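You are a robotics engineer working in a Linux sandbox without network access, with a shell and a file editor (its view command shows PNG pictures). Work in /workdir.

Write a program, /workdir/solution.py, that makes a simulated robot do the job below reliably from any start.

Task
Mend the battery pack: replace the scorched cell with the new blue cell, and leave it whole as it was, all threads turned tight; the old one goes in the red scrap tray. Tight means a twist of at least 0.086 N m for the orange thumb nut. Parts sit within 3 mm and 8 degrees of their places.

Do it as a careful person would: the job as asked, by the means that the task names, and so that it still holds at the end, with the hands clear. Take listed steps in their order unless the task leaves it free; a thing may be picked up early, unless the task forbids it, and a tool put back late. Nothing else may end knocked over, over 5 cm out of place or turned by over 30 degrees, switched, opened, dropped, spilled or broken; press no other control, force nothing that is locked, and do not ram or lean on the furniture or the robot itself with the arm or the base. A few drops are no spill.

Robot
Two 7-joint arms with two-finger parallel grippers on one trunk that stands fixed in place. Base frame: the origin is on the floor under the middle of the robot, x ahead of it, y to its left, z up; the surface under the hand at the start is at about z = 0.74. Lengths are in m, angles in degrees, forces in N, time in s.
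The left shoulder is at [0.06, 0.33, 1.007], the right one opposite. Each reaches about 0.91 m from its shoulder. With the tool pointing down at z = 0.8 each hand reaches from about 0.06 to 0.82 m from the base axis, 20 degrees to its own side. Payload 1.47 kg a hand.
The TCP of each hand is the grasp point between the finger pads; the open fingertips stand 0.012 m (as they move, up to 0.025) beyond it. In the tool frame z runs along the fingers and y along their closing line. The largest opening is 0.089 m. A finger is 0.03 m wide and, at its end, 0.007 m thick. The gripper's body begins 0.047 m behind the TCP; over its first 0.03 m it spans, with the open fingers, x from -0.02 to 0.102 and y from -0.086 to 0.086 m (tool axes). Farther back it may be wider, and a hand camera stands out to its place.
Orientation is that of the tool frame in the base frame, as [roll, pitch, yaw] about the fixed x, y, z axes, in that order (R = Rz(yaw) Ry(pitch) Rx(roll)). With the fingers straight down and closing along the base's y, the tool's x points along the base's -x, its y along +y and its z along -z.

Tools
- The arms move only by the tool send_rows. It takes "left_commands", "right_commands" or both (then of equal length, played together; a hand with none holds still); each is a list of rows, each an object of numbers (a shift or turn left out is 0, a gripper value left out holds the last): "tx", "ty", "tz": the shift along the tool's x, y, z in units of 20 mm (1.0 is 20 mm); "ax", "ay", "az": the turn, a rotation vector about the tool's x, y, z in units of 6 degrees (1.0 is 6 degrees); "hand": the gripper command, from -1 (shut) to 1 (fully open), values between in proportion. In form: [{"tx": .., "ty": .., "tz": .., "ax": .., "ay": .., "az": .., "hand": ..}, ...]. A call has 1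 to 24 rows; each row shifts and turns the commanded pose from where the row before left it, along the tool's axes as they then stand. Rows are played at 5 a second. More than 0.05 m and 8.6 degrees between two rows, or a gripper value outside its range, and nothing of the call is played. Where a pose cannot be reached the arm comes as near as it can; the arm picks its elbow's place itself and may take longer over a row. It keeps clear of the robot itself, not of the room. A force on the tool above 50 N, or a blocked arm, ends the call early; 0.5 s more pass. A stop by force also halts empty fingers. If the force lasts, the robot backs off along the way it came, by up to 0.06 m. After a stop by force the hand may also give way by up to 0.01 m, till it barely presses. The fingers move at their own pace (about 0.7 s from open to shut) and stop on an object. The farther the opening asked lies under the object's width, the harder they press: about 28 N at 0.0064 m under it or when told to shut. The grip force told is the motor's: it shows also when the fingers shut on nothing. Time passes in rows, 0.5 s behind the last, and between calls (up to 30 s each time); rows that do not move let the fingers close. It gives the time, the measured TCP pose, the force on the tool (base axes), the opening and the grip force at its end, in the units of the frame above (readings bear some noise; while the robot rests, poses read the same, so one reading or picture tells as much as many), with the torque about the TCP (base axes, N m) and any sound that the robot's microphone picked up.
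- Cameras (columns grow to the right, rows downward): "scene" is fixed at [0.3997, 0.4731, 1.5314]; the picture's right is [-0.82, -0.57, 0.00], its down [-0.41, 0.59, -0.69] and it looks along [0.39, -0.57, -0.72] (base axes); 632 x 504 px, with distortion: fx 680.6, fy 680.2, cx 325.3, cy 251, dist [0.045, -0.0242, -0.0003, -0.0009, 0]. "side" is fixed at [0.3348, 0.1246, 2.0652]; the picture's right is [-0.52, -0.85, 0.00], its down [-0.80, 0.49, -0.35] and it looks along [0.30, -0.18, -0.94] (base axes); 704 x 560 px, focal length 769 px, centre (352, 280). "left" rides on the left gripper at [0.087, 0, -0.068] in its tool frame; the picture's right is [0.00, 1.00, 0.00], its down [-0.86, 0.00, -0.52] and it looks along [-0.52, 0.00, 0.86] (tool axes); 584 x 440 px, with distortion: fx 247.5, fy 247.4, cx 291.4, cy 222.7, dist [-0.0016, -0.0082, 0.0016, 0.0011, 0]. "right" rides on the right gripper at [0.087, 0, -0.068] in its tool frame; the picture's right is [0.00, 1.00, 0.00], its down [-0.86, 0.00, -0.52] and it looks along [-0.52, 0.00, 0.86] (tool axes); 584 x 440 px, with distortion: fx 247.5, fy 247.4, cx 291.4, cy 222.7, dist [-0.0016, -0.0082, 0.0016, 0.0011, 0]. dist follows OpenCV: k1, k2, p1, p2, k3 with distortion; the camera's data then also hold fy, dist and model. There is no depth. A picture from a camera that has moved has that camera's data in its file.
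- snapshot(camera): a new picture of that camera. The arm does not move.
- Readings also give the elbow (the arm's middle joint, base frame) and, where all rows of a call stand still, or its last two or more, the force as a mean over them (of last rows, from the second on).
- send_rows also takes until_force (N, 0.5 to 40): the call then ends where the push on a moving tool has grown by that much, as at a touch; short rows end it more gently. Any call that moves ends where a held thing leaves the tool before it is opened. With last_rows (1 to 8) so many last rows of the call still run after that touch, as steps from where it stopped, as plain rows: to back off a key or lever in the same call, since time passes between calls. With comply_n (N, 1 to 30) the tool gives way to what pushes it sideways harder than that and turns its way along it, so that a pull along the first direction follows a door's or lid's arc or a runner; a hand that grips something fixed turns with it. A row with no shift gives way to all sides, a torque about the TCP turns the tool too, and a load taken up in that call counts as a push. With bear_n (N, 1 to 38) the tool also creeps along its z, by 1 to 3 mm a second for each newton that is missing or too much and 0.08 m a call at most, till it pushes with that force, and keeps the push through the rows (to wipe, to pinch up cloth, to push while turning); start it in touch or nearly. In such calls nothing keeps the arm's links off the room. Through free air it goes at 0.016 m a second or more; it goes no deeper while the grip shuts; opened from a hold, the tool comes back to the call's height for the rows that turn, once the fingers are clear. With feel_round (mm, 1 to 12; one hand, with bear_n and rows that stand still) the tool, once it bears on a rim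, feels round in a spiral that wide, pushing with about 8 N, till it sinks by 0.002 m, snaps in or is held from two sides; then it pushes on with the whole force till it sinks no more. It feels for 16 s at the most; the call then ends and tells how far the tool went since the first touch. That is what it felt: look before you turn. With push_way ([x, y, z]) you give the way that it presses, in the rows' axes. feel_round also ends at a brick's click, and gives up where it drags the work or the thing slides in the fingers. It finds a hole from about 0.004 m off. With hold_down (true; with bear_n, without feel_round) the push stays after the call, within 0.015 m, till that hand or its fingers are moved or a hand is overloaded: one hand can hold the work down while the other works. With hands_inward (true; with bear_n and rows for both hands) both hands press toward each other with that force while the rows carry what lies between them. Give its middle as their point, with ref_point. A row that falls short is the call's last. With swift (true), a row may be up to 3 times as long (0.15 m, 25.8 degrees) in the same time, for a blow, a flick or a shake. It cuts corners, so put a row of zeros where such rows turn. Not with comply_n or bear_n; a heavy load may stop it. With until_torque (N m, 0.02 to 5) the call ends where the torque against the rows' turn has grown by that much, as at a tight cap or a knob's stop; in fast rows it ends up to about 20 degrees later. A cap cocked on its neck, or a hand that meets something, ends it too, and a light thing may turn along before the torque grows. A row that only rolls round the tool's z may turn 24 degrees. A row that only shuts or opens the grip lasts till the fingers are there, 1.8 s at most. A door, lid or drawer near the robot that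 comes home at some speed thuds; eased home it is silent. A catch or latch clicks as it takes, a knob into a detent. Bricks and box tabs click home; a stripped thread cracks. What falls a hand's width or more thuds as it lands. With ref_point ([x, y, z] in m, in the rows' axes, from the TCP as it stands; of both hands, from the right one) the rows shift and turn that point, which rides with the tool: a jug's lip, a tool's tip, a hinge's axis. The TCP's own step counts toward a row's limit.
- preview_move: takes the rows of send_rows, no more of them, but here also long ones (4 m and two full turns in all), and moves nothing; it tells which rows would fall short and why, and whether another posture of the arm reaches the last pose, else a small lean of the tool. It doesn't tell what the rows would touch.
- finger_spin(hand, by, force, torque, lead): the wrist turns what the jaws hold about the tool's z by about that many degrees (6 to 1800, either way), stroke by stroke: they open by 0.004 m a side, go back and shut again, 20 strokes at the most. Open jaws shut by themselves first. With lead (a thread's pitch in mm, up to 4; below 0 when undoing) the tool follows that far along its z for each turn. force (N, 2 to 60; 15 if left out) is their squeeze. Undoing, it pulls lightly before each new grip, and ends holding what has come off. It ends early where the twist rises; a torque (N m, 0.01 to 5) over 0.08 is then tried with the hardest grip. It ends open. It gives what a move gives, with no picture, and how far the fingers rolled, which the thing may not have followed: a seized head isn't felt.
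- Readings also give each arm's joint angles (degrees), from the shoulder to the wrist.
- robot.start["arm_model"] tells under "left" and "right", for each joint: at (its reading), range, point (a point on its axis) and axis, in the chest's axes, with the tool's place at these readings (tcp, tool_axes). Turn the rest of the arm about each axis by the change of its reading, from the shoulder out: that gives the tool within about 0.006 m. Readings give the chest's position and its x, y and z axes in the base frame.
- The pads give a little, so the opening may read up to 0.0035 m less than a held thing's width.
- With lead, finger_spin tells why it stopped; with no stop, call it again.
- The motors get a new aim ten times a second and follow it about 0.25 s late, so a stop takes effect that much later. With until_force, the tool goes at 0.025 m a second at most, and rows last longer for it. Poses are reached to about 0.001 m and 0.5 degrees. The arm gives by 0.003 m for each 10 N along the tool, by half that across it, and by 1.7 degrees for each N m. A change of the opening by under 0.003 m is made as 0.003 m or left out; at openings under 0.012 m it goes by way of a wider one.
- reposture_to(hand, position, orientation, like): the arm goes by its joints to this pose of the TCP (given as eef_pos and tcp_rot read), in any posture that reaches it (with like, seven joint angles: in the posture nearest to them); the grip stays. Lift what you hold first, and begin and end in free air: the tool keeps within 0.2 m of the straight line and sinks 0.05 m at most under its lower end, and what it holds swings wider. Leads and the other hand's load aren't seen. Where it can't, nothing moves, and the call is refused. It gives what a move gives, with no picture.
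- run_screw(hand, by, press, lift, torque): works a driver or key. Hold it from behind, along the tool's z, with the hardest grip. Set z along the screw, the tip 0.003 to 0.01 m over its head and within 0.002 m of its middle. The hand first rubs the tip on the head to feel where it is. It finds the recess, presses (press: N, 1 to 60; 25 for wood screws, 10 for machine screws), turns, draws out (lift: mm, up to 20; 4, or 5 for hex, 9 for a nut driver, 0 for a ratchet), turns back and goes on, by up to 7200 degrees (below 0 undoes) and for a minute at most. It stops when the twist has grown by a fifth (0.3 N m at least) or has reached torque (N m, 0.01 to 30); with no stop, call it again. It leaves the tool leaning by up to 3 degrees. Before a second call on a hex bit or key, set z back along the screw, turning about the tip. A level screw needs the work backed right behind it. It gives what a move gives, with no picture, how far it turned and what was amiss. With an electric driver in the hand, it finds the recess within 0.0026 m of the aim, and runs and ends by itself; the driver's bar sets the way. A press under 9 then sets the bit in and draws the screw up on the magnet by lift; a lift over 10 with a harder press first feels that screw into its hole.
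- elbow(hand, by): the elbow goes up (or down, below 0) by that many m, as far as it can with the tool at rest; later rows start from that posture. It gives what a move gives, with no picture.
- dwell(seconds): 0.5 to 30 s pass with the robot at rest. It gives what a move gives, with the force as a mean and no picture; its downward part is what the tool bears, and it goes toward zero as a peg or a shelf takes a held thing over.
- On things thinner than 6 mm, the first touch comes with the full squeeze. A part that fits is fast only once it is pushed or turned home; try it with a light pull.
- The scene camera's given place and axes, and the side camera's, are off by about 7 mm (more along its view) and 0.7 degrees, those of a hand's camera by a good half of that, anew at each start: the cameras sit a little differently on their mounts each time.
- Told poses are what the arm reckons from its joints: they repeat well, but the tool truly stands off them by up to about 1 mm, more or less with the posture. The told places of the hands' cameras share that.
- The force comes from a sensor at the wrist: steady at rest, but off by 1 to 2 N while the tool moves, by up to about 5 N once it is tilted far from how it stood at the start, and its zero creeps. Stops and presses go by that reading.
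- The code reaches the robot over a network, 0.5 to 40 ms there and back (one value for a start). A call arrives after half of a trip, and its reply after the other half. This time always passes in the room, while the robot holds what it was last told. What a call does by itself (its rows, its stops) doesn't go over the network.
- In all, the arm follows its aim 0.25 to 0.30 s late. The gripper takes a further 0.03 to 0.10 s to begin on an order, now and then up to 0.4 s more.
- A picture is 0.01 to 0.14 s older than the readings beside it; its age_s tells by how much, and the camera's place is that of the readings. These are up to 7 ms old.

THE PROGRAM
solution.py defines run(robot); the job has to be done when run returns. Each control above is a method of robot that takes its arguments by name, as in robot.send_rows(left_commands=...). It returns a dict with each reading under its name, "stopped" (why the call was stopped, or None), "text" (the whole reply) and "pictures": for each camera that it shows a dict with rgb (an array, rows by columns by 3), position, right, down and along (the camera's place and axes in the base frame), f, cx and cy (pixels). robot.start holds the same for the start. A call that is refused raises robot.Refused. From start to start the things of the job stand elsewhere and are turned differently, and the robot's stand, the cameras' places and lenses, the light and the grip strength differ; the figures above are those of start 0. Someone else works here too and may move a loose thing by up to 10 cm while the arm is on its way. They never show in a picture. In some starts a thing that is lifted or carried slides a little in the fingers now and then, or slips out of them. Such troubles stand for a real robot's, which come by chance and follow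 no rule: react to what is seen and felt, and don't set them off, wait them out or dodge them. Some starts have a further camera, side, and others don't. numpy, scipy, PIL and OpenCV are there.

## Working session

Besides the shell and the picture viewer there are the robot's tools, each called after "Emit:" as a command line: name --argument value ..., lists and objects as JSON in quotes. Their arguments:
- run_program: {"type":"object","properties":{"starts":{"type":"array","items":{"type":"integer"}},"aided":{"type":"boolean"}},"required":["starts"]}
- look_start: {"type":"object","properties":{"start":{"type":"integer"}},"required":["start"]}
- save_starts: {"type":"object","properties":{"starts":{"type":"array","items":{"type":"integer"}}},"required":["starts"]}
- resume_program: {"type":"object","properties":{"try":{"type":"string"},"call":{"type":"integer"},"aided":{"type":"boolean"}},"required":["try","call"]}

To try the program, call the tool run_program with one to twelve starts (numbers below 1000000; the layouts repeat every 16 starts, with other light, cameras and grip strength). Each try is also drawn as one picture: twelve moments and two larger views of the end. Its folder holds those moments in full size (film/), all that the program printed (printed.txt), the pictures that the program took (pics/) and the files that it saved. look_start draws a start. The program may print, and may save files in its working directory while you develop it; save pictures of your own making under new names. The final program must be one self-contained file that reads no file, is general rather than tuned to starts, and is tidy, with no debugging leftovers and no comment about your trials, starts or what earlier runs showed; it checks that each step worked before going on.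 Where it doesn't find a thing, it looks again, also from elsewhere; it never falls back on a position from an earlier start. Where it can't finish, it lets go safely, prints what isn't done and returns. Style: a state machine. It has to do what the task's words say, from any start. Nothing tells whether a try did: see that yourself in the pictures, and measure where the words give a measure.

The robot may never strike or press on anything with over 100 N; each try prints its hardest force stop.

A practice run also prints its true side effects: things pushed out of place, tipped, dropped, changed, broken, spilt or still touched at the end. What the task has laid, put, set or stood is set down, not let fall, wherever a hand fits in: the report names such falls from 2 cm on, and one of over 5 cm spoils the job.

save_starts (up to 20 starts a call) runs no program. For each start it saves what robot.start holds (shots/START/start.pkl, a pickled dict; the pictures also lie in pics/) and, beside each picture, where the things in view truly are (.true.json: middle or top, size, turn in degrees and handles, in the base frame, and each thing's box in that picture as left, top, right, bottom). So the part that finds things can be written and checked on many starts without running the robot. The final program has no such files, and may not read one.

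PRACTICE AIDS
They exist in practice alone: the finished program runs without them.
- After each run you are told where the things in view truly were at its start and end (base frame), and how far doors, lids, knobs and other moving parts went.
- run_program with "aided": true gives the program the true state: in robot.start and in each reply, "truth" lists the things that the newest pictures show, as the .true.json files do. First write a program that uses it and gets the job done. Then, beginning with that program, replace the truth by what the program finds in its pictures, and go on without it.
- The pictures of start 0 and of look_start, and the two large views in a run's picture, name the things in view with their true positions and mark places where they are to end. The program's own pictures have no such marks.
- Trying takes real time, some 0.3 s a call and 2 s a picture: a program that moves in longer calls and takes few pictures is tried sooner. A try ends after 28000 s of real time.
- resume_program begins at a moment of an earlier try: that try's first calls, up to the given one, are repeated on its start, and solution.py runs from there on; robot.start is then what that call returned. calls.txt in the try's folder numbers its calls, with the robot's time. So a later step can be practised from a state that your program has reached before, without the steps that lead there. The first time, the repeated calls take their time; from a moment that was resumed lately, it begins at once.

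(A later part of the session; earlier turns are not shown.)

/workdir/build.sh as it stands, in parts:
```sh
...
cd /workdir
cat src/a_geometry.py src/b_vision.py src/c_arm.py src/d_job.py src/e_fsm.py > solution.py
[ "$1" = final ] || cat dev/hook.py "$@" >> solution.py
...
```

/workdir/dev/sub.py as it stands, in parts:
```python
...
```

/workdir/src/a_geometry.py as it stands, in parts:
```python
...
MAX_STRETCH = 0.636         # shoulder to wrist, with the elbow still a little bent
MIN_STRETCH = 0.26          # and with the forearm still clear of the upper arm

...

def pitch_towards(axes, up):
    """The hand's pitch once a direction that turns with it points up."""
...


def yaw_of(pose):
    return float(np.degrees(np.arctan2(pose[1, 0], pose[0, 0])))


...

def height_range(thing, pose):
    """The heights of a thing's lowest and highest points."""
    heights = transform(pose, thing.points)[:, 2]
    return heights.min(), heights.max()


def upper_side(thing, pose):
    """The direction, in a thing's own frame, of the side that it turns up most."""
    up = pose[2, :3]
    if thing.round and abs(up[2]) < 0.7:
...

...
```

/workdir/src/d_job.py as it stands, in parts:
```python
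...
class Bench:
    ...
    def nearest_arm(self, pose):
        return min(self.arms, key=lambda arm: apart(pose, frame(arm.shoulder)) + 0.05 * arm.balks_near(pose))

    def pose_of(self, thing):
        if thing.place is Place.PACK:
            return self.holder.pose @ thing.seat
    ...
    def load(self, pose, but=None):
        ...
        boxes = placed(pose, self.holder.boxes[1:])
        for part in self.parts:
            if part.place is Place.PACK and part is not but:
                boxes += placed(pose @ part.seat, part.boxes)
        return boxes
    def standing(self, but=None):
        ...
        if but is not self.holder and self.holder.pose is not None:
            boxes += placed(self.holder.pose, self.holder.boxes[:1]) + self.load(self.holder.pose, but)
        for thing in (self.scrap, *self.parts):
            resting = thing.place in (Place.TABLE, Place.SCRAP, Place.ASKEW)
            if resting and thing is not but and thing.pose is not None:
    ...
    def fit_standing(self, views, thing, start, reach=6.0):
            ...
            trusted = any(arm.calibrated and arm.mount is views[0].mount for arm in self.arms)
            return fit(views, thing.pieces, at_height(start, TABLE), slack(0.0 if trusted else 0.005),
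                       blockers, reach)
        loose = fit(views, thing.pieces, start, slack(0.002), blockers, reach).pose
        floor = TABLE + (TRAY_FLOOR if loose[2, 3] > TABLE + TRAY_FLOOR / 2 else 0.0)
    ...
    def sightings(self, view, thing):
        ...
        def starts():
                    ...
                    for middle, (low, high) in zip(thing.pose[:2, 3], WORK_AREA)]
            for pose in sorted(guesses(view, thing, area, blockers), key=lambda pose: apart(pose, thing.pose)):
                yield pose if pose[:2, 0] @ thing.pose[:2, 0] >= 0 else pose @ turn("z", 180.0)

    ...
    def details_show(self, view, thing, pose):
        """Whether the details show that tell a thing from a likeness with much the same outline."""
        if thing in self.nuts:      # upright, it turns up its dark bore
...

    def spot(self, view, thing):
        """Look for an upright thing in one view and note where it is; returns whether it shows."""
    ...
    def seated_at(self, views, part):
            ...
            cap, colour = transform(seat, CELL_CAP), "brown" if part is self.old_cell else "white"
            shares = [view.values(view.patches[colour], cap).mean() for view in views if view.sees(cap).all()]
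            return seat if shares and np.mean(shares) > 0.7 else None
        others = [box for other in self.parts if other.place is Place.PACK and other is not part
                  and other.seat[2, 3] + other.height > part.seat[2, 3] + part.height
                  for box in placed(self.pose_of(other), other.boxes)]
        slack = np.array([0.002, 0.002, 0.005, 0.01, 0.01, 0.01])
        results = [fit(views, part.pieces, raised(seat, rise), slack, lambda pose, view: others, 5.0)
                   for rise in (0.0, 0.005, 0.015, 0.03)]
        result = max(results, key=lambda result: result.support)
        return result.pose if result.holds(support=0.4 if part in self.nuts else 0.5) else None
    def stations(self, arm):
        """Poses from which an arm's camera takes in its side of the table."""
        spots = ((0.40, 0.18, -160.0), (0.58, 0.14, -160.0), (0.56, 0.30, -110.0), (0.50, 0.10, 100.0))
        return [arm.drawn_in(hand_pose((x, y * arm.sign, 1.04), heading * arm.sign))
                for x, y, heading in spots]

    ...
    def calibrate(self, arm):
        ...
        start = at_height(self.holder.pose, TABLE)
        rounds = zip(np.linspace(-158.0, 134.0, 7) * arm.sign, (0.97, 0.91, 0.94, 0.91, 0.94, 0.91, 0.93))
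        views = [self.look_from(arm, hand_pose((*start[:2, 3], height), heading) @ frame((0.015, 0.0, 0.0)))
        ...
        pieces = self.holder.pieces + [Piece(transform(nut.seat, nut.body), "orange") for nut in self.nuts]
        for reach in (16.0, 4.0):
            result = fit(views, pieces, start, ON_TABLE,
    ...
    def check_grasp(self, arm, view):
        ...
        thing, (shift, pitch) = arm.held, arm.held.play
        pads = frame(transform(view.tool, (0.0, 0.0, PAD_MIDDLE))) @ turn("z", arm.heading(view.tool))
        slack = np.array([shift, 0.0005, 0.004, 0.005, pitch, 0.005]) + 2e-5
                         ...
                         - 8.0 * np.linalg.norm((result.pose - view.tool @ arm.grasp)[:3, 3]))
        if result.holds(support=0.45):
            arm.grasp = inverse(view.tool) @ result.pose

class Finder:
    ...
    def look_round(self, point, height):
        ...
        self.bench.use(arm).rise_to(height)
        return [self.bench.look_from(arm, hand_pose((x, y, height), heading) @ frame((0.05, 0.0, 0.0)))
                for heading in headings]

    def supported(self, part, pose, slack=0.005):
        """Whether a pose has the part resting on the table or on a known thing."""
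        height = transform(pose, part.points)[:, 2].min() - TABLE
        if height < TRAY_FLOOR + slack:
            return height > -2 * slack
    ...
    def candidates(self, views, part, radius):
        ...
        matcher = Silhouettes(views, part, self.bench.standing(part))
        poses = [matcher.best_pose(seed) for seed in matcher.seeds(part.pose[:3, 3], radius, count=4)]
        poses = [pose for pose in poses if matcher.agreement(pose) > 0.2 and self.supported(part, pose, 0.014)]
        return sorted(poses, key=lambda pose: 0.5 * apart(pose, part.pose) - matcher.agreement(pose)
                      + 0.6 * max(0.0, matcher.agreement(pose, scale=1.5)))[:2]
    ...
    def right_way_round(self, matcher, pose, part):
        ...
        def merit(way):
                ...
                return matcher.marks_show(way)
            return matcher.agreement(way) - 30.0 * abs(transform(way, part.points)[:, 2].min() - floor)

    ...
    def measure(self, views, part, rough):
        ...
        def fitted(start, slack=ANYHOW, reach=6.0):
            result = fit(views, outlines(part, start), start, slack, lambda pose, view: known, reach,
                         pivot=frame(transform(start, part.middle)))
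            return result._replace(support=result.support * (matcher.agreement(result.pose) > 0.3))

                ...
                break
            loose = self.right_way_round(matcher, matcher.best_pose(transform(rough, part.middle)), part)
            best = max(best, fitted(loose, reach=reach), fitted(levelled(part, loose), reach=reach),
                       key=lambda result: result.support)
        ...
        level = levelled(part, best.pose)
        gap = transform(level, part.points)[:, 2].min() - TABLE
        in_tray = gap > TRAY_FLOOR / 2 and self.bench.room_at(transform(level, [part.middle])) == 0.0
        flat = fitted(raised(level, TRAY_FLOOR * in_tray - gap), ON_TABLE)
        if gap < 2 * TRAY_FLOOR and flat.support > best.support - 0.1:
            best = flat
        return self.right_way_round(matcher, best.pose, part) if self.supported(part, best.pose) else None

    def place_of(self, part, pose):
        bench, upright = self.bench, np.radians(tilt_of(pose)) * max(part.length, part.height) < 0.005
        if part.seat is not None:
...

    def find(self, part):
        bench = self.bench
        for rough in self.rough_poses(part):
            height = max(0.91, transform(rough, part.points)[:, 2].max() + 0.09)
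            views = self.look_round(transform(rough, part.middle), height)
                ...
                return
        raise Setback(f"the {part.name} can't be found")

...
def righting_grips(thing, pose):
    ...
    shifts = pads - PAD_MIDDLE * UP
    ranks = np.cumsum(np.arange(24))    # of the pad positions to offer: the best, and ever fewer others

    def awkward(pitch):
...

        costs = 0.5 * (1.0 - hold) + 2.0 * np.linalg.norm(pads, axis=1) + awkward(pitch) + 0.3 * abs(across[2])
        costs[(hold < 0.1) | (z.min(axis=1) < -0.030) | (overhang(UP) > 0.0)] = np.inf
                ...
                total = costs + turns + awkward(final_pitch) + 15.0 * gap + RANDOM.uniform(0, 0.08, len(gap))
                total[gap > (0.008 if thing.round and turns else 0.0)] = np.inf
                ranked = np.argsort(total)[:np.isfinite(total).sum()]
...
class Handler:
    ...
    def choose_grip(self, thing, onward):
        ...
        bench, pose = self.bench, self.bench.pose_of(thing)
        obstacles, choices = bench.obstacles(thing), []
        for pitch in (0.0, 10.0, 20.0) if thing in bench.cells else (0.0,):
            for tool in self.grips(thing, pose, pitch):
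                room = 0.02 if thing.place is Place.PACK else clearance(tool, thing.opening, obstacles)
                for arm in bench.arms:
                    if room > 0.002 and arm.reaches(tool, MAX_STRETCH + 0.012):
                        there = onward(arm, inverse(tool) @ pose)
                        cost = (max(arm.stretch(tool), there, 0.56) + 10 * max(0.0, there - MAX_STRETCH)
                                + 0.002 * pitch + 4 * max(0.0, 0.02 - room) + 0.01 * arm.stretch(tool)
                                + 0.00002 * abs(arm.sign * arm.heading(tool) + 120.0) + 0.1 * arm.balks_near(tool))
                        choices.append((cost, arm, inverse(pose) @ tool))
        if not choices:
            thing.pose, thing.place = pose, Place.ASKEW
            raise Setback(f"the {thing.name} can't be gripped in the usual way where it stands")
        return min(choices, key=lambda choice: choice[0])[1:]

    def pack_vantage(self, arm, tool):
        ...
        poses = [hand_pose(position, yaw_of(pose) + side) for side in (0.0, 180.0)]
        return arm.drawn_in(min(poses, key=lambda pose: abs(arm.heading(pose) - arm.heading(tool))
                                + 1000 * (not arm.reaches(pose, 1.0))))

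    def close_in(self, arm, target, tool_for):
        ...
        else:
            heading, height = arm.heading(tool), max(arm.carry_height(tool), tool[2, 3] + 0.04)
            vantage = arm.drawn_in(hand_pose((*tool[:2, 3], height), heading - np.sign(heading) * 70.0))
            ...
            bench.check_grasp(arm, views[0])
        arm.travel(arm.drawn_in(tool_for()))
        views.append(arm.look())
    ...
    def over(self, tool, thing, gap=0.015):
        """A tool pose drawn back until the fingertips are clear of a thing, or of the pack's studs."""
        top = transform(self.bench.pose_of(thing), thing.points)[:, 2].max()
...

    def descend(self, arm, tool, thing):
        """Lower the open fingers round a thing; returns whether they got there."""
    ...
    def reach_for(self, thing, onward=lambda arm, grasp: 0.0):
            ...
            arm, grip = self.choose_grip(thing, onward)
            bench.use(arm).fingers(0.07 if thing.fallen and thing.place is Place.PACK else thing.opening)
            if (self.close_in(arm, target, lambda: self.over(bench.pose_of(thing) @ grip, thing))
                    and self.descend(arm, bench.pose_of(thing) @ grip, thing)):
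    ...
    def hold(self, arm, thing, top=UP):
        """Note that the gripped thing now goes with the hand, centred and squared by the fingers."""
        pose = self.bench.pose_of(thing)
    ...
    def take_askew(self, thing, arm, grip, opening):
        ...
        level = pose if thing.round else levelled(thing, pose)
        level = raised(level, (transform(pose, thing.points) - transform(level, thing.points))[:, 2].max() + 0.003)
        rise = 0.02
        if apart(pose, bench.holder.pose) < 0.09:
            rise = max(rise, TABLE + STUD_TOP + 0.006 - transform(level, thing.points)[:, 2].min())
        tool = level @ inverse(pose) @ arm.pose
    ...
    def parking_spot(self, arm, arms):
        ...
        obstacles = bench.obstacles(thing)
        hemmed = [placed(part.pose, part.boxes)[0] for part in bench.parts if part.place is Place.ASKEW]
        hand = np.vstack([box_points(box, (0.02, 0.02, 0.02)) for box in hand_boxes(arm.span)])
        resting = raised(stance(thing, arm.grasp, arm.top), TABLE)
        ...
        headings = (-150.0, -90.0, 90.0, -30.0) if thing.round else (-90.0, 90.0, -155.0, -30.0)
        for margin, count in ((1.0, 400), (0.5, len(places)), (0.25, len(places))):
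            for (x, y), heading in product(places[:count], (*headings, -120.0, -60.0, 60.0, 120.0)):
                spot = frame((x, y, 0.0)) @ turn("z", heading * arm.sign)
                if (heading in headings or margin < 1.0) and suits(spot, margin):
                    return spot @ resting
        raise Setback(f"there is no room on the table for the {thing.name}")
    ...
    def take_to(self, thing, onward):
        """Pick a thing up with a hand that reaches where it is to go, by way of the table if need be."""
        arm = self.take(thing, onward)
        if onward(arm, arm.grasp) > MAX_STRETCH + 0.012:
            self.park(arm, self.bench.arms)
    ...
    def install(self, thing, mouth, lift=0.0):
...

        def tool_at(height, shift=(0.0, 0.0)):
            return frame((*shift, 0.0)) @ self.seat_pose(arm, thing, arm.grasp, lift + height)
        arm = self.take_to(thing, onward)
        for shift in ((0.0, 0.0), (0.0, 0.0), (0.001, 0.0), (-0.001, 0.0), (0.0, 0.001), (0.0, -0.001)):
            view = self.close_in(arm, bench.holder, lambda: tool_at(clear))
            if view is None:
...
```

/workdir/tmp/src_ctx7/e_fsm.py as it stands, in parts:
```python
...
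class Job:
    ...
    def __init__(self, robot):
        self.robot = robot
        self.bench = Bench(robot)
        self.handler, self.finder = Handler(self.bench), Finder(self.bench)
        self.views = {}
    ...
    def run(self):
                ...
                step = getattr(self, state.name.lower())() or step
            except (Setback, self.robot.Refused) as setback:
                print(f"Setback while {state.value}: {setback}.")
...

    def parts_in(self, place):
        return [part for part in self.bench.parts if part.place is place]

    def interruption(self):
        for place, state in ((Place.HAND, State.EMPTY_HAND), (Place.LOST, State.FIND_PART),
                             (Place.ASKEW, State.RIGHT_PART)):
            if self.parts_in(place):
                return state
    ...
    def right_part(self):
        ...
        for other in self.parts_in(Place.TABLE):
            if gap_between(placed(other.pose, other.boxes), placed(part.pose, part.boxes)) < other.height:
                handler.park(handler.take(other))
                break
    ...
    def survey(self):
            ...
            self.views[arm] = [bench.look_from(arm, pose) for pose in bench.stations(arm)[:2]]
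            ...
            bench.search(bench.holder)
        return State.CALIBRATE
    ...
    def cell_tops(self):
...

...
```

```bash
cd /workdir && cat > tmp/tidy_d.py <<'EOF'
exec(open('dev/sub.py').read())
sub('d','''        return min(self.arms, key=lambda arm: apart(pose, frame(arm.shoulder)) + 0.05 * arm.balks_near(pose))
''','''        return min(self.arms,
                   key=lambda arm: apart(pose, frame(arm.shoulder)) + 0.05 * arm.balks_near(pose))
''')
sub('d','''            boxes += placed(self.holder.pose, self.holder.boxes[:1]) + self.load(self.holder.pose, but)
''','''            boxes += placed(self.holder.pose, self.holder.boxes[:1])
            boxes += self.load(self.holder.pose, but)
''')
sub('d','''            return fit(views, thing.pieces, at_height(start, TABLE), slack(0.0 if trusted else 0.005),
                       blockers, reach)
''','''            return fit(views, thing.pieces, at_height(start, TABLE),
                       slack(0.0 if trusted else 0.005), blockers, reach)
''')
sub('d','''            for pose in sorted(guesses(view, thing, area, blockers), key=lambda pose: apart(pose, thing.pose)):
''','''            nearby = guesses(view, thing, area, blockers)
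            for pose in sorted(nearby, key=lambda pose: apart(pose, thing.pose)):
''')
between('d','''        """Whether the details show that tell a thing from a likeness with much the same outline."""''','''    def spot(self, view, thing):''',
'''        """Whether the details show that tell a thing from a likeness with much its outline."""
        if thing in self.nuts:      # upright, it turns up its dark bore
            bore, face = (view.values(view.image[..., 0], transform(pose, ring))
                          for ring in (NUT_BORE, NUT_FACE))
            return bore.mean() < 0.85 * np.median(face)
        if thing is self.holder and thing.pose is None:     # on its picture, no nuts stand out
            faces = [transform(pose @ nut.seat, NUT_FACE) for nut in self.nuts]
            shares = [view.values(view.masks["orange"], face).mean()
                      for face in faces if view.sees(face).all()]
            return min(shares, default=0.0) > 0.5
        return True

''')
sub('d','''            shares = [view.values(view.patches[colour], cap).mean() for view in views if view.sees(cap).all()]
''','''            shares = [view.values(view.patches[colour], cap).mean()
                      for view in views if view.sees(cap).all()]
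''')
sub('d','''        results = [fit(views, part.pieces, raised(seat, rise), slack, lambda pose, view: others, 5.0)
                   for rise in (0.0, 0.005, 0.015, 0.03)]
''','''        starts = [raised(seat, rise) for rise in (0.0, 0.005, 0.015, 0.03)]
        results = [fit(views, part.pieces, start, slack, lambda pose, view: others, 5.0)
                   for start in starts]
''')
sub('d','''        spots = ((0.40, 0.18, -160.0), (0.58, 0.14, -160.0), (0.56, 0.30, -110.0), (0.50, 0.10, 100.0))
''','''        spots = ((0.40, 0.18, -160.0), (0.58, 0.14, -160.0),
                 (0.56, 0.30, -110.0), (0.50, 0.10, 100.0))
''')
between('d','''        rounds = zip(np.linspace(-158.0, 134.0, 7)''','''        for reach in (16.0, 4.0):''',
'''        headings = np.linspace(-158.0, 134.0, 7) * arm.sign
        heights = (0.97, 0.91, 0.94, 0.91, 0.94, 0.91, 0.93)
        poses = [hand_pose((*start[:2, 3], height), heading) @ frame((0.015, 0.0, 0.0))
                 for heading, height in zip(headings, heights)]
        views = [self.look_from(arm, pose) for pose in poses]
        pieces = self.holder.pieces + [Piece(transform(nut.seat, nut.body), "orange")
                                       for nut in self.nuts]
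''')
between('d','''        pads = frame(transform(view.tool, (0.0, 0.0, PAD_MIDDLE))) @ turn''','''        if result.holds(support=0.45):
            arm.grasp''',
'''        between_pads = transform(view.tool, (0.0, 0.0, PAD_MIDDLE))
        pads = frame(between_pads) @ turn("z", arm.heading(view.tool))
        expected = view.tool @ arm.grasp
        slack = np.array([shift, 0.0005, 0.004, 0.005, pitch, 0.005]) + 2e-5

        def attempt(slide, lean):
            start = nudged(expected, np.array([0.0, 0.0, -slide, 0.0, lean, 0.0]), pads)
            return fit([view], thing.pieces, start, slack, reach=7.0, pivot=pads)

        def merit(result):
            return result.support - 8.0 * np.linalg.norm((result.pose - expected)[:3, 3])

        result = attempt(0.0, 0.0)
        if not result.holds(support=0.75):
            slides = np.arange(max(-0.016, -thing.height / 4), min(thing.height, 0.03), 0.004)
            tries = [attempt(*way) for way in product(slides, {-2 * pitch, 0.0, 2 * pitch})]
            result = max([result, *tries], key=merit)
''')
sub('d','''        return [self.bench.look_from(arm, hand_pose((x, y, height), heading) @ frame((0.05, 0.0, 0.0)))
                for heading in headings]
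''','''        poses = [hand_pose((x, y, height), heading) @ frame((0.05, 0, 0)) for heading in headings]
        return [self.bench.look_from(arm, pose) for pose in poses]
''')
sub('d','''        height = transform(pose, part.points)[:, 2].min() - TABLE
        if height <''','''        height = part.bottom_at(pose) - TABLE
        if height <''')
sub('d','''        poses = [matcher.best_pose(seed) for seed in matcher.seeds(part.pose[:3, 3], radius, count=4)]
        poses = [pose for pose in poses if matcher.agreement(pose) > 0.2 and self.supported(part, pose, 0.014)]
''','''        seeds = matcher.seeds(part.pose[:3, 3], radius, count=4)
        poses = [pose for pose in map(matcher.best_pose, seeds)
                 if matcher.agreement(pose) > 0.2 and self.supported(part, pose, 0.014)]
''')
sub('d','''abs(transform(way, part.points)[:, 2].min() - floor)''','''abs(part.bottom_at(way) - floor)''')
sub('d','''            result = fit(views, outlines(part, start), start, slack, lambda pose, view: known, reach,
                         pivot=frame(transform(start, part.middle)))
''','''            result = fit(views, outlines(part, start), start, slack, lambda pose, view: known,
                         reach, pivot=frame(transform(start, part.middle)))
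''')
sub('d','''            loose = self.right_way_round(matcher, matcher.best_pose(transform(rough, part.middle)), part)
''','''            loose = matcher.best_pose(transform(rough, part.middle))
            loose = self.right_way_round(matcher, loose, part)
''')
sub('d','''        gap = transform(level, part.points)[:, 2].min() - TABLE
        in_tray = gap > TRAY_FLOOR / 2 and self.bench.room_at(transform(level, [part.middle])) == 0.0
''','''        gap = part.bottom_at(level) - TABLE
        in_tray = gap > TRAY_FLOOR / 2 and not self.bench.room_at(transform(level, [part.middle]))
''')
sub('d','''        return self.right_way_round(matcher, best.pose, part) if self.supported(part, best.pose) else None
''','''        if not self.supported(part, best.pose):
            return None
        return self.right_way_round(matcher, best.pose, part)
''')
between('d','''        bench, upright = self.bench, np.radians(tilt_of(pose))''','''    def find(self, part):''',
'''        bench, tilt = self.bench, tilt_of(pose)
        upright = np.radians(tilt) * max(part.length, part.height) < 0.005
        if part.seat is not None:
            seat = bench.holder.pose @ part.seat
            square = part.round or abs(pose[:3, 1] @ seat[:3, 0]) < 0.03
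            rise = pose[2, 3] - seat[2, 3] - (THREAD_LENGTH if part in bench.nuts else 0.0)
            if upright and square and apart(pose, seat) < 0.003 and rise < 0.003:
                return Place.PACK
            if part in bench.cells and apart(pose, seat) < 0.008 and tilt < 20.0 and rise < 0.018:
                part.fallen = True      # it leans in its socket, and the usual grip squares it up
                return Place.PACK
        if part is bench.old_cell and not part.fallen:
            outline = transform(inverse(bench.scrap.pose) @ pose, part.points)[:, :2]
            if np.all(np.abs(outline) < (bench.scrap.length / 2, bench.scrap.width / 2)):
                return Place.SCRAP
        return Place.TABLE if upright and pose[2, 3] < TABLE + TRAY_FLOOR + 0.003 else Place.ASKEW

''')
between('d','''            height = max(0.91, transform(rough, part.points)''','''        raise Setback(f"the {part.name} can't be found")''',
'''            height = max(0.91, part.top_at(rough) + 0.09)
            views, pose = self.look_round(transform(rough, part.middle), height), None
            if part in bench.cells and part.seat is not None:
                pose = bench.seated_at(views, part)
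            if pose is None:
                pose = self.measure(views, part, rough)
            if pose is not None:
                part.pose, part.place = pose, self.place_of(part, pose)
                if part.place is Place.TABLE:
                    part.pose = frame(pose[:3, 3]) @ turn("z", yaw_of(pose))
                return
''')
sub('d','''    ranks = np.cumsum(np.arange(24))    # of the pad positions to offer: the best, and ever fewer others
''','''    ranks = np.cumsum(np.arange(24))    # of the pad positions offered: the best, ever fewer others
''')
between('d','''        costs = 0.5 * (1.0 - hold) + 2.0''','''                total[gap >''',
'''        costs = (0.5 * (1.0 - hold) + 2.0 * np.linalg.norm(pads, axis=1) + awkward(pitch)
                 + 0.3 * abs(across[2]))
        costs[(hold < 0.1) | (z.min(axis=1) < -0.030) | (overhang(UP) > 0.0)] = np.inf
        for top in (sign * spin[:3, axis] for axis in (0, 2) for sign in (1.0, -1.0)):
            up, turns = pose[:3, :3] @ top, turns_left(thing, top)
            final_pitch = np.degrees(np.arctan2(up @ axes[:, 0], -up @ axes[:, 2]))
            if -33.0 < final_pitch < 65.0:
                gap = overhang(up).clip(0.0)    # left under the thing when the hand meets the table
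                total = costs + turns + awkward(final_pitch) + 15.0 * gap
                total += RANDOM.uniform(0, 0.08, len(gap))
''')
between('d','''        obstacles, choices = bench.obstacles(thing), []
''','''        if not choices:''',
'''        obstacles, choices = bench.obstacles(thing), []

        def cost(arm, tool, pitch, room):
            here, there = arm.stretch(tool), onward(arm, inverse(tool) @ pose)
            return (max(here, there, 0.56) + 10 * max(0.0, there - MAX_STRETCH) + 0.01 * here
                    + 0.002 * pitch + 4 * max(0.0, 0.02 - room) + 0.1 * arm.balks_near(tool)
                    + 0.00002 * abs(arm.sign * arm.heading(tool) + 120.0))

        for pitch in (0.0, 10.0, 20.0) if thing in bench.cells else (0.0,):
            for tool in self.grips(thing, pose, pitch):
                in_pack = thing.place is Place.PACK
                room = 0.02 if in_pack else clearance(tool, thing.opening, obstacles)
                choices += [(cost(arm, tool, pitch, room), arm, inverse(pose) @ tool)
                            for arm in bench.arms
                            if room > 0.002 and arm.reaches(tool, FULL_STRETCH)]
''')
sub('d','''        return arm.drawn_in(min(poses, key=lambda pose: abs(arm.heading(pose) - arm.heading(tool))
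                                + 1000 * (not arm.reaches(pose, 1.0))))
''','''        return arm.drawn_in(min(poses, key=lambda pose: abs(arm.heading(pose) - arm.heading(tool))
                                + 1000 * (not arm.reaches(pose, 1.0))))
''')
between('d','''            heading, height = arm.heading(tool), max(arm.carry_height(tool)''','''        arm.travel(arm.drawn_in(tool_for()))''',
'''            heading = arm.heading(tool) - np.sign(arm.heading(tool)) * 70.0
            height = max(arm.carry_height(tool), tool[2, 3] + 0.04)
            vantage = arm.drawn_in(hand_pose((*tool[:2, 3], height), heading))
        arm.travel(vantage)
        views = [arm.look()]
        if arm.held is not None:
            bench.check_grasp(arm, views[0])
        if not bench.spot(views[0], target):
            if target in bench.parts:
                raise bench.lose(target, "isn't standing where it was")
            bench.search(target)
            return None
        if apart(target.pose, before) > 0.02:
            return None
''')
between('d','''        """A tool pose drawn back until the fingertips are clear of a thing, or''','''    def descend(self''',
'''        """A tool pose drawn back until the fingertips clear a thing, or the pack's studs."""
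        top = thing.top_at(self.bench.pose_of(thing))
        if thing.place is Place.PACK:
            top = TABLE + STUD_TOP + 0.005
        lowest = transform(tool, corners(hand_boxes(0.018)))[:, 2].min()
        return drawn_back(tool, top + gap - lowest)

''')
sub('d','''            bench.use(arm).fingers(0.07 if thing.fallen and thing.place is Place.PACK else thing.opening)
''','''            may_lean = thing.fallen and thing.place is Place.PACK
            bench.use(arm).fingers(0.07 if may_lean else thing.opening)
''')
sub('d','''"""Note that the gripped thing now goes with the hand, centred and squared by the fingers."""''',
 '''"""Note that the gripped thing goes with the hand, centred and squared by the fingers."""''')
sub('d','''        level = raised(level, (transform(pose, thing.points) - transform(level, thing.points))[:, 2].max() + 0.003)
''','''        sinking = (transform(pose, thing.points) - transform(level, thing.points))[:, 2].max()
        level = raised(level, sinking + 0.003)
''')
sub('d','''TABLE + STUD_TOP + 0.006 - transform(level, thing.points)[:, 2].min())''','''TABLE + STUD_TOP + 0.006 - thing.bottom_at(level))''')
sub('d','''        hemmed = [placed(part.pose, part.boxes)[0] for part in bench.parts if part.place is Place.ASKEW]
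''','''        hemmed = [placed(part.pose, part.boxes)[0] for part in bench.parts_in(Place.ASKEW)]
''')
sub('d','''        for margin, count in ((1.0, 400), (0.5, len(places)), (0.25, len(places))):
            for (x, y), heading in product(places[:count], (*headings, -120.0, -60.0, 60.0, 120.0)):
                spot = frame((x, y, 0.0)) @ turn("z", heading * arm.sign)
                if (heading in headings or margin < 1.0) and suits(spot, margin):
''','''        more_headings = (*headings, -120.0, -60.0, 60.0, 120.0)
        for margin, choices in ((1.0, product(places[:400], headings)),
                                (0.5, product(places, more_headings)),
                                (0.25, product(places, more_headings))):
            for (x, y), heading in choices:
                spot = frame((x, y, 0.0)) @ turn("z", heading * arm.sign)
                if suits(spot, margin):
''')
sub('d','''        """Pick a thing up with a hand that reaches where it is to go, by way of the table if need be."""
        arm = self.take(thing, onward)
        if onward(arm, arm.grasp) > MAX_STRETCH + 0.012:''','''        """Get a thing into a hand that reaches its goal, by way of the table if need be."""
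        arm = self.take(thing, onward)
        if onward(arm, arm.grasp) > FULL_STRETCH:''')
sub('d','''        for shift in ((0.0, 0.0), (0.0, 0.0), (0.001, 0.0), (-0.001, 0.0), (0.0, 0.001), (0.0, -0.001)):
''','''        for shift in 0.001 * np.array([(0, 0), (0, 0), (1, 0), (-1, 0), (0, 1), (0, -1)]):
''')
sub('d','''        def tool_at(height, shift=(0.0, 0.0)):''','''        def tool_at(height, shift=(0.0, 0.0)):''')
sub('d','''    def pose_of(self, thing):
''','''    def parts_in(self, place):
        return [part for part in self.parts if part.place is place]

    def pose_of(self, thing):
''')
sub('d','''        for part in self.parts:
            if part.place is Place.PACK and part is not but:
''','''        for part in self.parts_in(Place.PACK):
            if part is not but:
''')
sub('d','''        others = [box for other in self.parts if other.place is Place.PACK and other is not part
                  and other.seat[2, 3] + other.height > part.seat[2, 3] + part.height
''','''        others = [box for other in self.parts_in(Place.PACK)
                  if other.seat[2, 3] + other.height > part.seat[2, 3] + part.height
''')

# a
between('a','def pitch_towards(','def yaw_of(','')
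between('a','''

def height_range(''','''

def upper_side(''','''
    def bottom_at(self, pose):
        return transform(pose, self.points)[:, 2].min()

    def top_at(self, pose):
        return transform(pose, self.points)[:, 2].max()
''')
sub('a','''MIN_STRETCH = 0.26 ''','''FULL_STRETCH = 0.648        # and with the arm all but straight
MIN_STRETCH = 0.26 ''')

# e
between('e','''    def parts_in(self, place):''','''    def interruption(self):''','')
s=open('src/e_fsm.py').read().replace('self.parts_in(','self.bench.parts_in('); open('src/e_fsm.py','w').write(s)
sub('e','''            if gap_between(placed(other.pose, other.boxes), placed(part.pose, part.boxes)) < other.height:
''','''            gap = gap_between(placed(other.pose, other.boxes), placed(part.pose, part.boxes))
            if gap < other.height:
''')
sub('e','''        if not bench.spot_in([view for arm in bench.arms[::-1] for view in self.views[arm]], bench.holder):
''','''        views = [view for arm in bench.arms[::-1] for view in self.views[arm]]
        if not bench.spot_in(views, bench.holder):
''')
sub('e','''        caps = [transform(bench.holder.pose @ frame((x, 0.0, PLATE_TOP)), CELL_CAP) for x in SOCKETS_X]
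''','''        caps = [transform(bench.holder.pose, CELL_CAP + (x, 0.0, PLATE_TOP)) for x in SOCKETS_X]
''')
sub('e','''        bench.old_cell.seat = bench.new_cell.seat = frame((SOCKETS_X[tops.argmin()], 0.0, PLATE_TOP))
        bench.old_cell.place = Place.PACK
        del bench.holder.boxes[1 + tops.argmin()]
''','''        socket = tops.argmin()
        bench.old_cell.seat = bench.new_cell.seat = frame((SOCKETS_X[socket], 0.0, PLATE_TOP))
        bench.old_cell.place = Place.PACK
        del bench.holder.boxes[1 + socket]
''')
between('e','''        """The tool pose that stands the held cell in the scrap tray,''','''            cost = max(''',
'''        """The tool pose that stands the held cell in the scrap tray, if it can, in its middle."""
        choices, tool = [], stance(self.bench.old_cell, grasp) @ inverse(grasp)
        for x, y, heading in product((0.0, -0.03, 0.03), (0.0, -0.018, 0.018), range(-150, 135, 30)):
            foot = transform(self.bench.scrap.pose, (x, y, TRAY_FLOOR))
            spot = frame(foot) @ turn("z", heading * arm.sign)
'''.replace("(0.0, -0.03, 0.03), (0.0, -0.018, 0.018)","(0, -0.03, 0.03), (0, -0.018, 0.018)"))
sub('e','''            if handler.close_in(arm, bench.scrap, lambda: raised(self.scrap_pose(arm, arm.grasp), 0.06)):
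''','''            if handler.close_in(arm, bench.scrap,
                                lambda: raised(self.scrap_pose(arm, arm.grasp), 0.06)):
''')
sub('e','''        self.robot = robot
        self.bench = Bench(robot)
''','''        self.setbacks = (Setback, robot.Refused, ValueError, cv2.error)
        self.bench = Bench(robot)
''')
s=open('src/e_fsm.py').read().replace('except (Setback, self.robot.Refused) as','except self.setbacks as'); open('src/e_fsm.py','w').write(s)
EOF
cp -r src tmp/src_pre_tidy_d && python tmp/tidy_d.py && ./build.sh && awk 'length($0)>100{print FILENAME":"FNR": "$0}' src/*.py; cat dev/hook.py; sed -n 225,262p src/a_geometry.py
```

```text
2159 solution.py
src/d_job.py:448:         x, z = np.unique(np.round(core @ axes[:, ::2], 4), axis=0).T[:, None] - shifts.T[::2, :, None]


# ===== development hook (not part of the final program) =====
import pickle as _pickle, sys as _sys, time as _time, traceback as _tb
np.set_printoptions(precision=2, suppress=True, linewidth=200)
_TL = []; _LOG = None; _TRUTH = []; _N = [0, 0]; _CTX = []
def _log(*a):
    print(*a, file=_LOG); _LOG.flush()
def _stack():
    f = _sys._getframe(2); out = []
    while f:
        n = f.f_code.co_name
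        if not n.startswith(('_', '<')) and n not in ('run', 'play', 'call'): out.append(n)
        if n == 'run': break
        f = f.f_back
    return '/'.join(out[::-1])
class _Proxy:
    def __init__(s, robot): s._r = robot; s.start = robot.start; s.Refused = robot.Refused; s._last = robot.start
    def __getattr__(s, name):
        def call(**k):
            r = getattr(s._r, name)(**k); _N[0] += 1
            if 'truth' in r and r['truth']: _TRUTH[:] = r['truth']
            if name == 'snapshot':
                if SAVE:
                    side = k['camera']; arm = [a for a in _JOB.bench.arms if a.side == side][0]
                    d = dict(r); d['tag'] = _stack(); d['state'] = {a: b for a, b in s._last.items() if a not in ('pictures', 'truth')}
                    d['mount'] = arm.mount; d['grasp'] = arm.grasp if arm.held else None; d['held'] = arm.held.name if arm.held else None
                    d['things'] = [(t.name, t.place.name, t.pose, t.seat) for t in [_JOB.bench.holder, _JOB.bench.scrap] + _JOB.bench.parts]
                    _pickle.dump(d, open('snap%03d_%s.pkl' % (_N[1], d['tag'].split('/')[0]), 'wb'))
                _TL.append((_N[0], s._last['time'], [(t['name'], t['centre'], t['yaw'], t['tilt']) for t in r.get('truth', []) if 'foot_top_z' in t and 'shirt' not in t['name'] and 'leaflet' not in t['name']])); _pickle.dump(_TL, open('truth.pkl', 'wb'))
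                _log('#%d SNAP %d %s' % (_N[0], _N[1], _stack())); _N[1] += 1
                for arm in _JOB.bench.arms:
                    if arm.held is not None and _TRUTH: _log('   HELD', arm.held.name, _true(arm.held, arm.pose @ arm.grasp, arm.pose))
            elif 'left_eef_pos' in r:
                s._last = r; h = 'left' if 'left_commands' in k or k.get('hand') == 'left' else 'right'
                o = {a: b for a, b in k.items() if 'commands' not in a}
                err = ''
                if _CTX: err = 'err %s' % ((np.array(r[h + '_eef_pos']) - _CTX.pop()[:3, 3]) * 1e3); _CTX.clear()
                ex = ' '.join(l[:70] for l in r['text'].split('\n') if not l.startswith(('left', 'right', 'chest', 'time')) or 'sound' in l)
                _log('#%d t%.0f %s %s n%d %s %s %s F%s Mz%s w%s g%s %s %s %s' % (_N[0], r['time'], h[0], _stack(), len(k.get(h + '_commands', [])), r[h + '_eef_pos'], r[h + '_tcp_rot'], err, r[h + '_contact_force'], r[h + '_moment'][2], r[h + '_gripper_width'], r[h + '_grip_force'], o or '', ex, 'q=' + ','.join('%d' % q for q in r[h + '_joint angles'])) + ' ey=%.2f' % r[h + '_elbow'][1])
            return r
        return call
def _true(thing, pose, tool=None):
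    key = {'new cell': 'blue cell'}.get(thing.name, thing.name)
    c = [t for t in _TRUTH if key in t['name'] and 'foot_top_z' in t]
    if not c: return ''
    mid = transform(pose, (0, 0, thing.height / 2 if thing.name != 'cell holder' else 0.0555))
    t = min(c, key=lambda t: np.linalg.norm(np.array(t['centre']) - mid))
    if tool is not None: return 'true-believed (tool axes) %s tilt %s yaw %.1f' % ((t['centre'] - mid) @ tool[:3, :3] * 1e3, t['tilt'], 0 if thing.round else (yaw_of(pose) - t['yaw'] + 90) % 180 - 90)
    return 'TRUE-ERR %s yaw %.1f tilt %s' % ((mid - t['centre']) * 1e3, 0 if thing.round else (yaw_of(pose) - t['yaw'] + 90) % 180 - 90, t['tilt'])
def _wrap(cls, name, after=None, before=None):
    f = getattr(cls, name)
    def _w(*a, **k):
        b = before(*a, **k) if before else None
        r = f(*a, **k)
        if after: after(r, b, *a, **k)
        return r
    setattr(cls, name, _w)
_wrap(Arm, 'rows_to', before=lambda s, goal, step: _CTX.append(goal))
_wrap(Bench, 'fit_standing', after=lambda r, b, s, views, thing, *a, **k: _log('   fit', thing.name, len(views), 'sup %.2f vis %.2f' % (r.support, r.visible), np.round(r.pose[:3, 3] * 1e3, 1), 'yaw %.1f' % yaw_of(r.pose), _true(thing, r.pose)))
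_wrap(Bench, 'check_grasp', before=lambda s, arm, view: arm.grasp.copy(), after=lambda r, b, s, arm, view: _log('   grasp', arm.held.name, 'change', (arm.grasp - b)[:3, 3] * 1e3, Rotation.from_matrix(arm.grasp[:3, :3] @ b[:3, :3].T).as_rotvec(degrees=True), 'now', arm.grasp[:3, 3] * 1e3, _true(arm.held, view.tool @ arm.grasp)))
_wrap(Bench, 'seated_at', after=lambda r, b, s, views, part: _log('   seated', part.name, None if r is None else ((r - s.holder.pose @ part.seat)[:3, 3] * 1e3, _true(part, r))))
def _ax(pose): return 'x%s z%s' % (pose[:3, 0], pose[:3, 2])
def _tr(part, pose):
    key = {'new cell': 'blue cell'}.get(part.name, part.name)
    c = [t for t in _TRUTH if key in t['name'] and 'foot_top_z' in t]
    if not c: return 'no truth'
    mid = transform(pose, (0, 0, part.height / 2)); t = min(c, key=lambda t: np.linalg.norm(np.array(t['centre']) - mid))
    return 'mid %s err %s tilt %.0f true tilt %s' % (np.round(mid * 1e3), (mid - t['centre']) * 1e3, tilt_of(pose), t['tilt'])
_wrap(Finder, 'candidates', after=lambda r, b, s, views, part, radius: [_log('   cand', part.name, _tr(part, p)) for p in r])
_wrap(Finder, 'measure', after=lambda r, b, s, views, part, rough: _log('   FOUND', part.name, None if r is None else (s.place_of(part, r).name, _tr(part, r), _ax(r))))
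_wrap(Handler, 'choose_righting_grip', after=lambda r, b, s, thing: r and _log('   RGRIP', thing.name, r[0].side, 'cost %.2f span %.3f top %s pitch %.0f heading %.0f' % (r[1].cost, r[1].span, r[1].top, np.degrees(np.arctan2(r[1].tool[2, 0], -r[1].tool[2, 2])), r[0].heading(r[1].tool)), 'in thing', transform(inverse(thing.pose), r[1].tool[:3, 3]) * 1e3))
_fit0 = fit
def fit(*a, **k):
    r = _fit0(*a, **k)
    if 'pivot' in k or k.get('calibrate') or 'seated_at' in _stack():
        d = inverse(a[0][0].tool) @ r.pose; d0 = inverse(a[0][0].tool) @ a[2]
        _log('      f sup %.2f vis %.2f' % (r.support, r.visible), (d - d0)[:3, 3] * 1e3, Rotation.from_matrix(d[:3, :3] @ d0[:3, :3].T).as_rotvec(degrees=True), 'mount %s' % (r.mount[:3, 3] * 1e3) if k.get('calibrate') else '')
    return r
_si = Setback.__init__
def _init(s, *a): _si(s, *a); _log('!!!! SETBACK', *a)
Setback.__init__ = _init
SAVE = True
_print0 = print
def print(*a, **k):
    if 'file' in k or not str(a[0]).startswith('Setback'): _print0(*a, **k)
def run(robot):
    global _LOG, _JOB
    _LOG = open('log.txt', 'w')
    _JOB = Job(_Proxy(robot))
    try: _JOB.run()
    except Exception:
        _log(_tb.format_exc()); print(_tb.format_exc()[-900:])
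    print('calls', _N)
        self.middle = self.body.mean(axis=0)

    @property
    def fitted(self):
        return self.place is Place.PACK and not self.fallen

    def bottom_at(self, pose):
        return transform(pose, self.points)[:, 2].min()

    def top_at(self, pose):
        return transform(pose, self.points)[:, 2].max()


def upper_side(thing, pose):
    """The direction, in a thing's own frame, of the side that it turns up most."""
    up = pose[2, :3]
    if thing.round and abs(up[2]) < 0.7:
        return np.r_[up[:2], 0.0] / np.linalg.norm(up[:2])
    axis = 2 if thing.round else np.abs(up).argmax()
    return np.eye(3)[axis] * np.sign(up[axis])


def levelled(thing, pose):
    """The pose turned about the thing's middle until its upper side is level."""
    lean = Rotation.align_vectors([UP], [pose[:3, :3] @ upper_side(thing, pose)])[0]
    return nudged(pose, np.r_[np.zeros(3), lean.as_rotvec()], frame(transform(pose, thing.middle)))


def outlines(thing, pose):
    """The pieces whose outlines show, however a thing lies."""
    if tilt_of(pose) < 25.0:
        return thing.pieces
    if thing.round:
        return [Piece(thing.body, thing.colour)]
    upper = (thing.body - thing.middle) @ upper_side(thing, pose) > 0.0
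    return [Piece(thing.body[upper], thing.colour), Piece(thing.body, None)]
```

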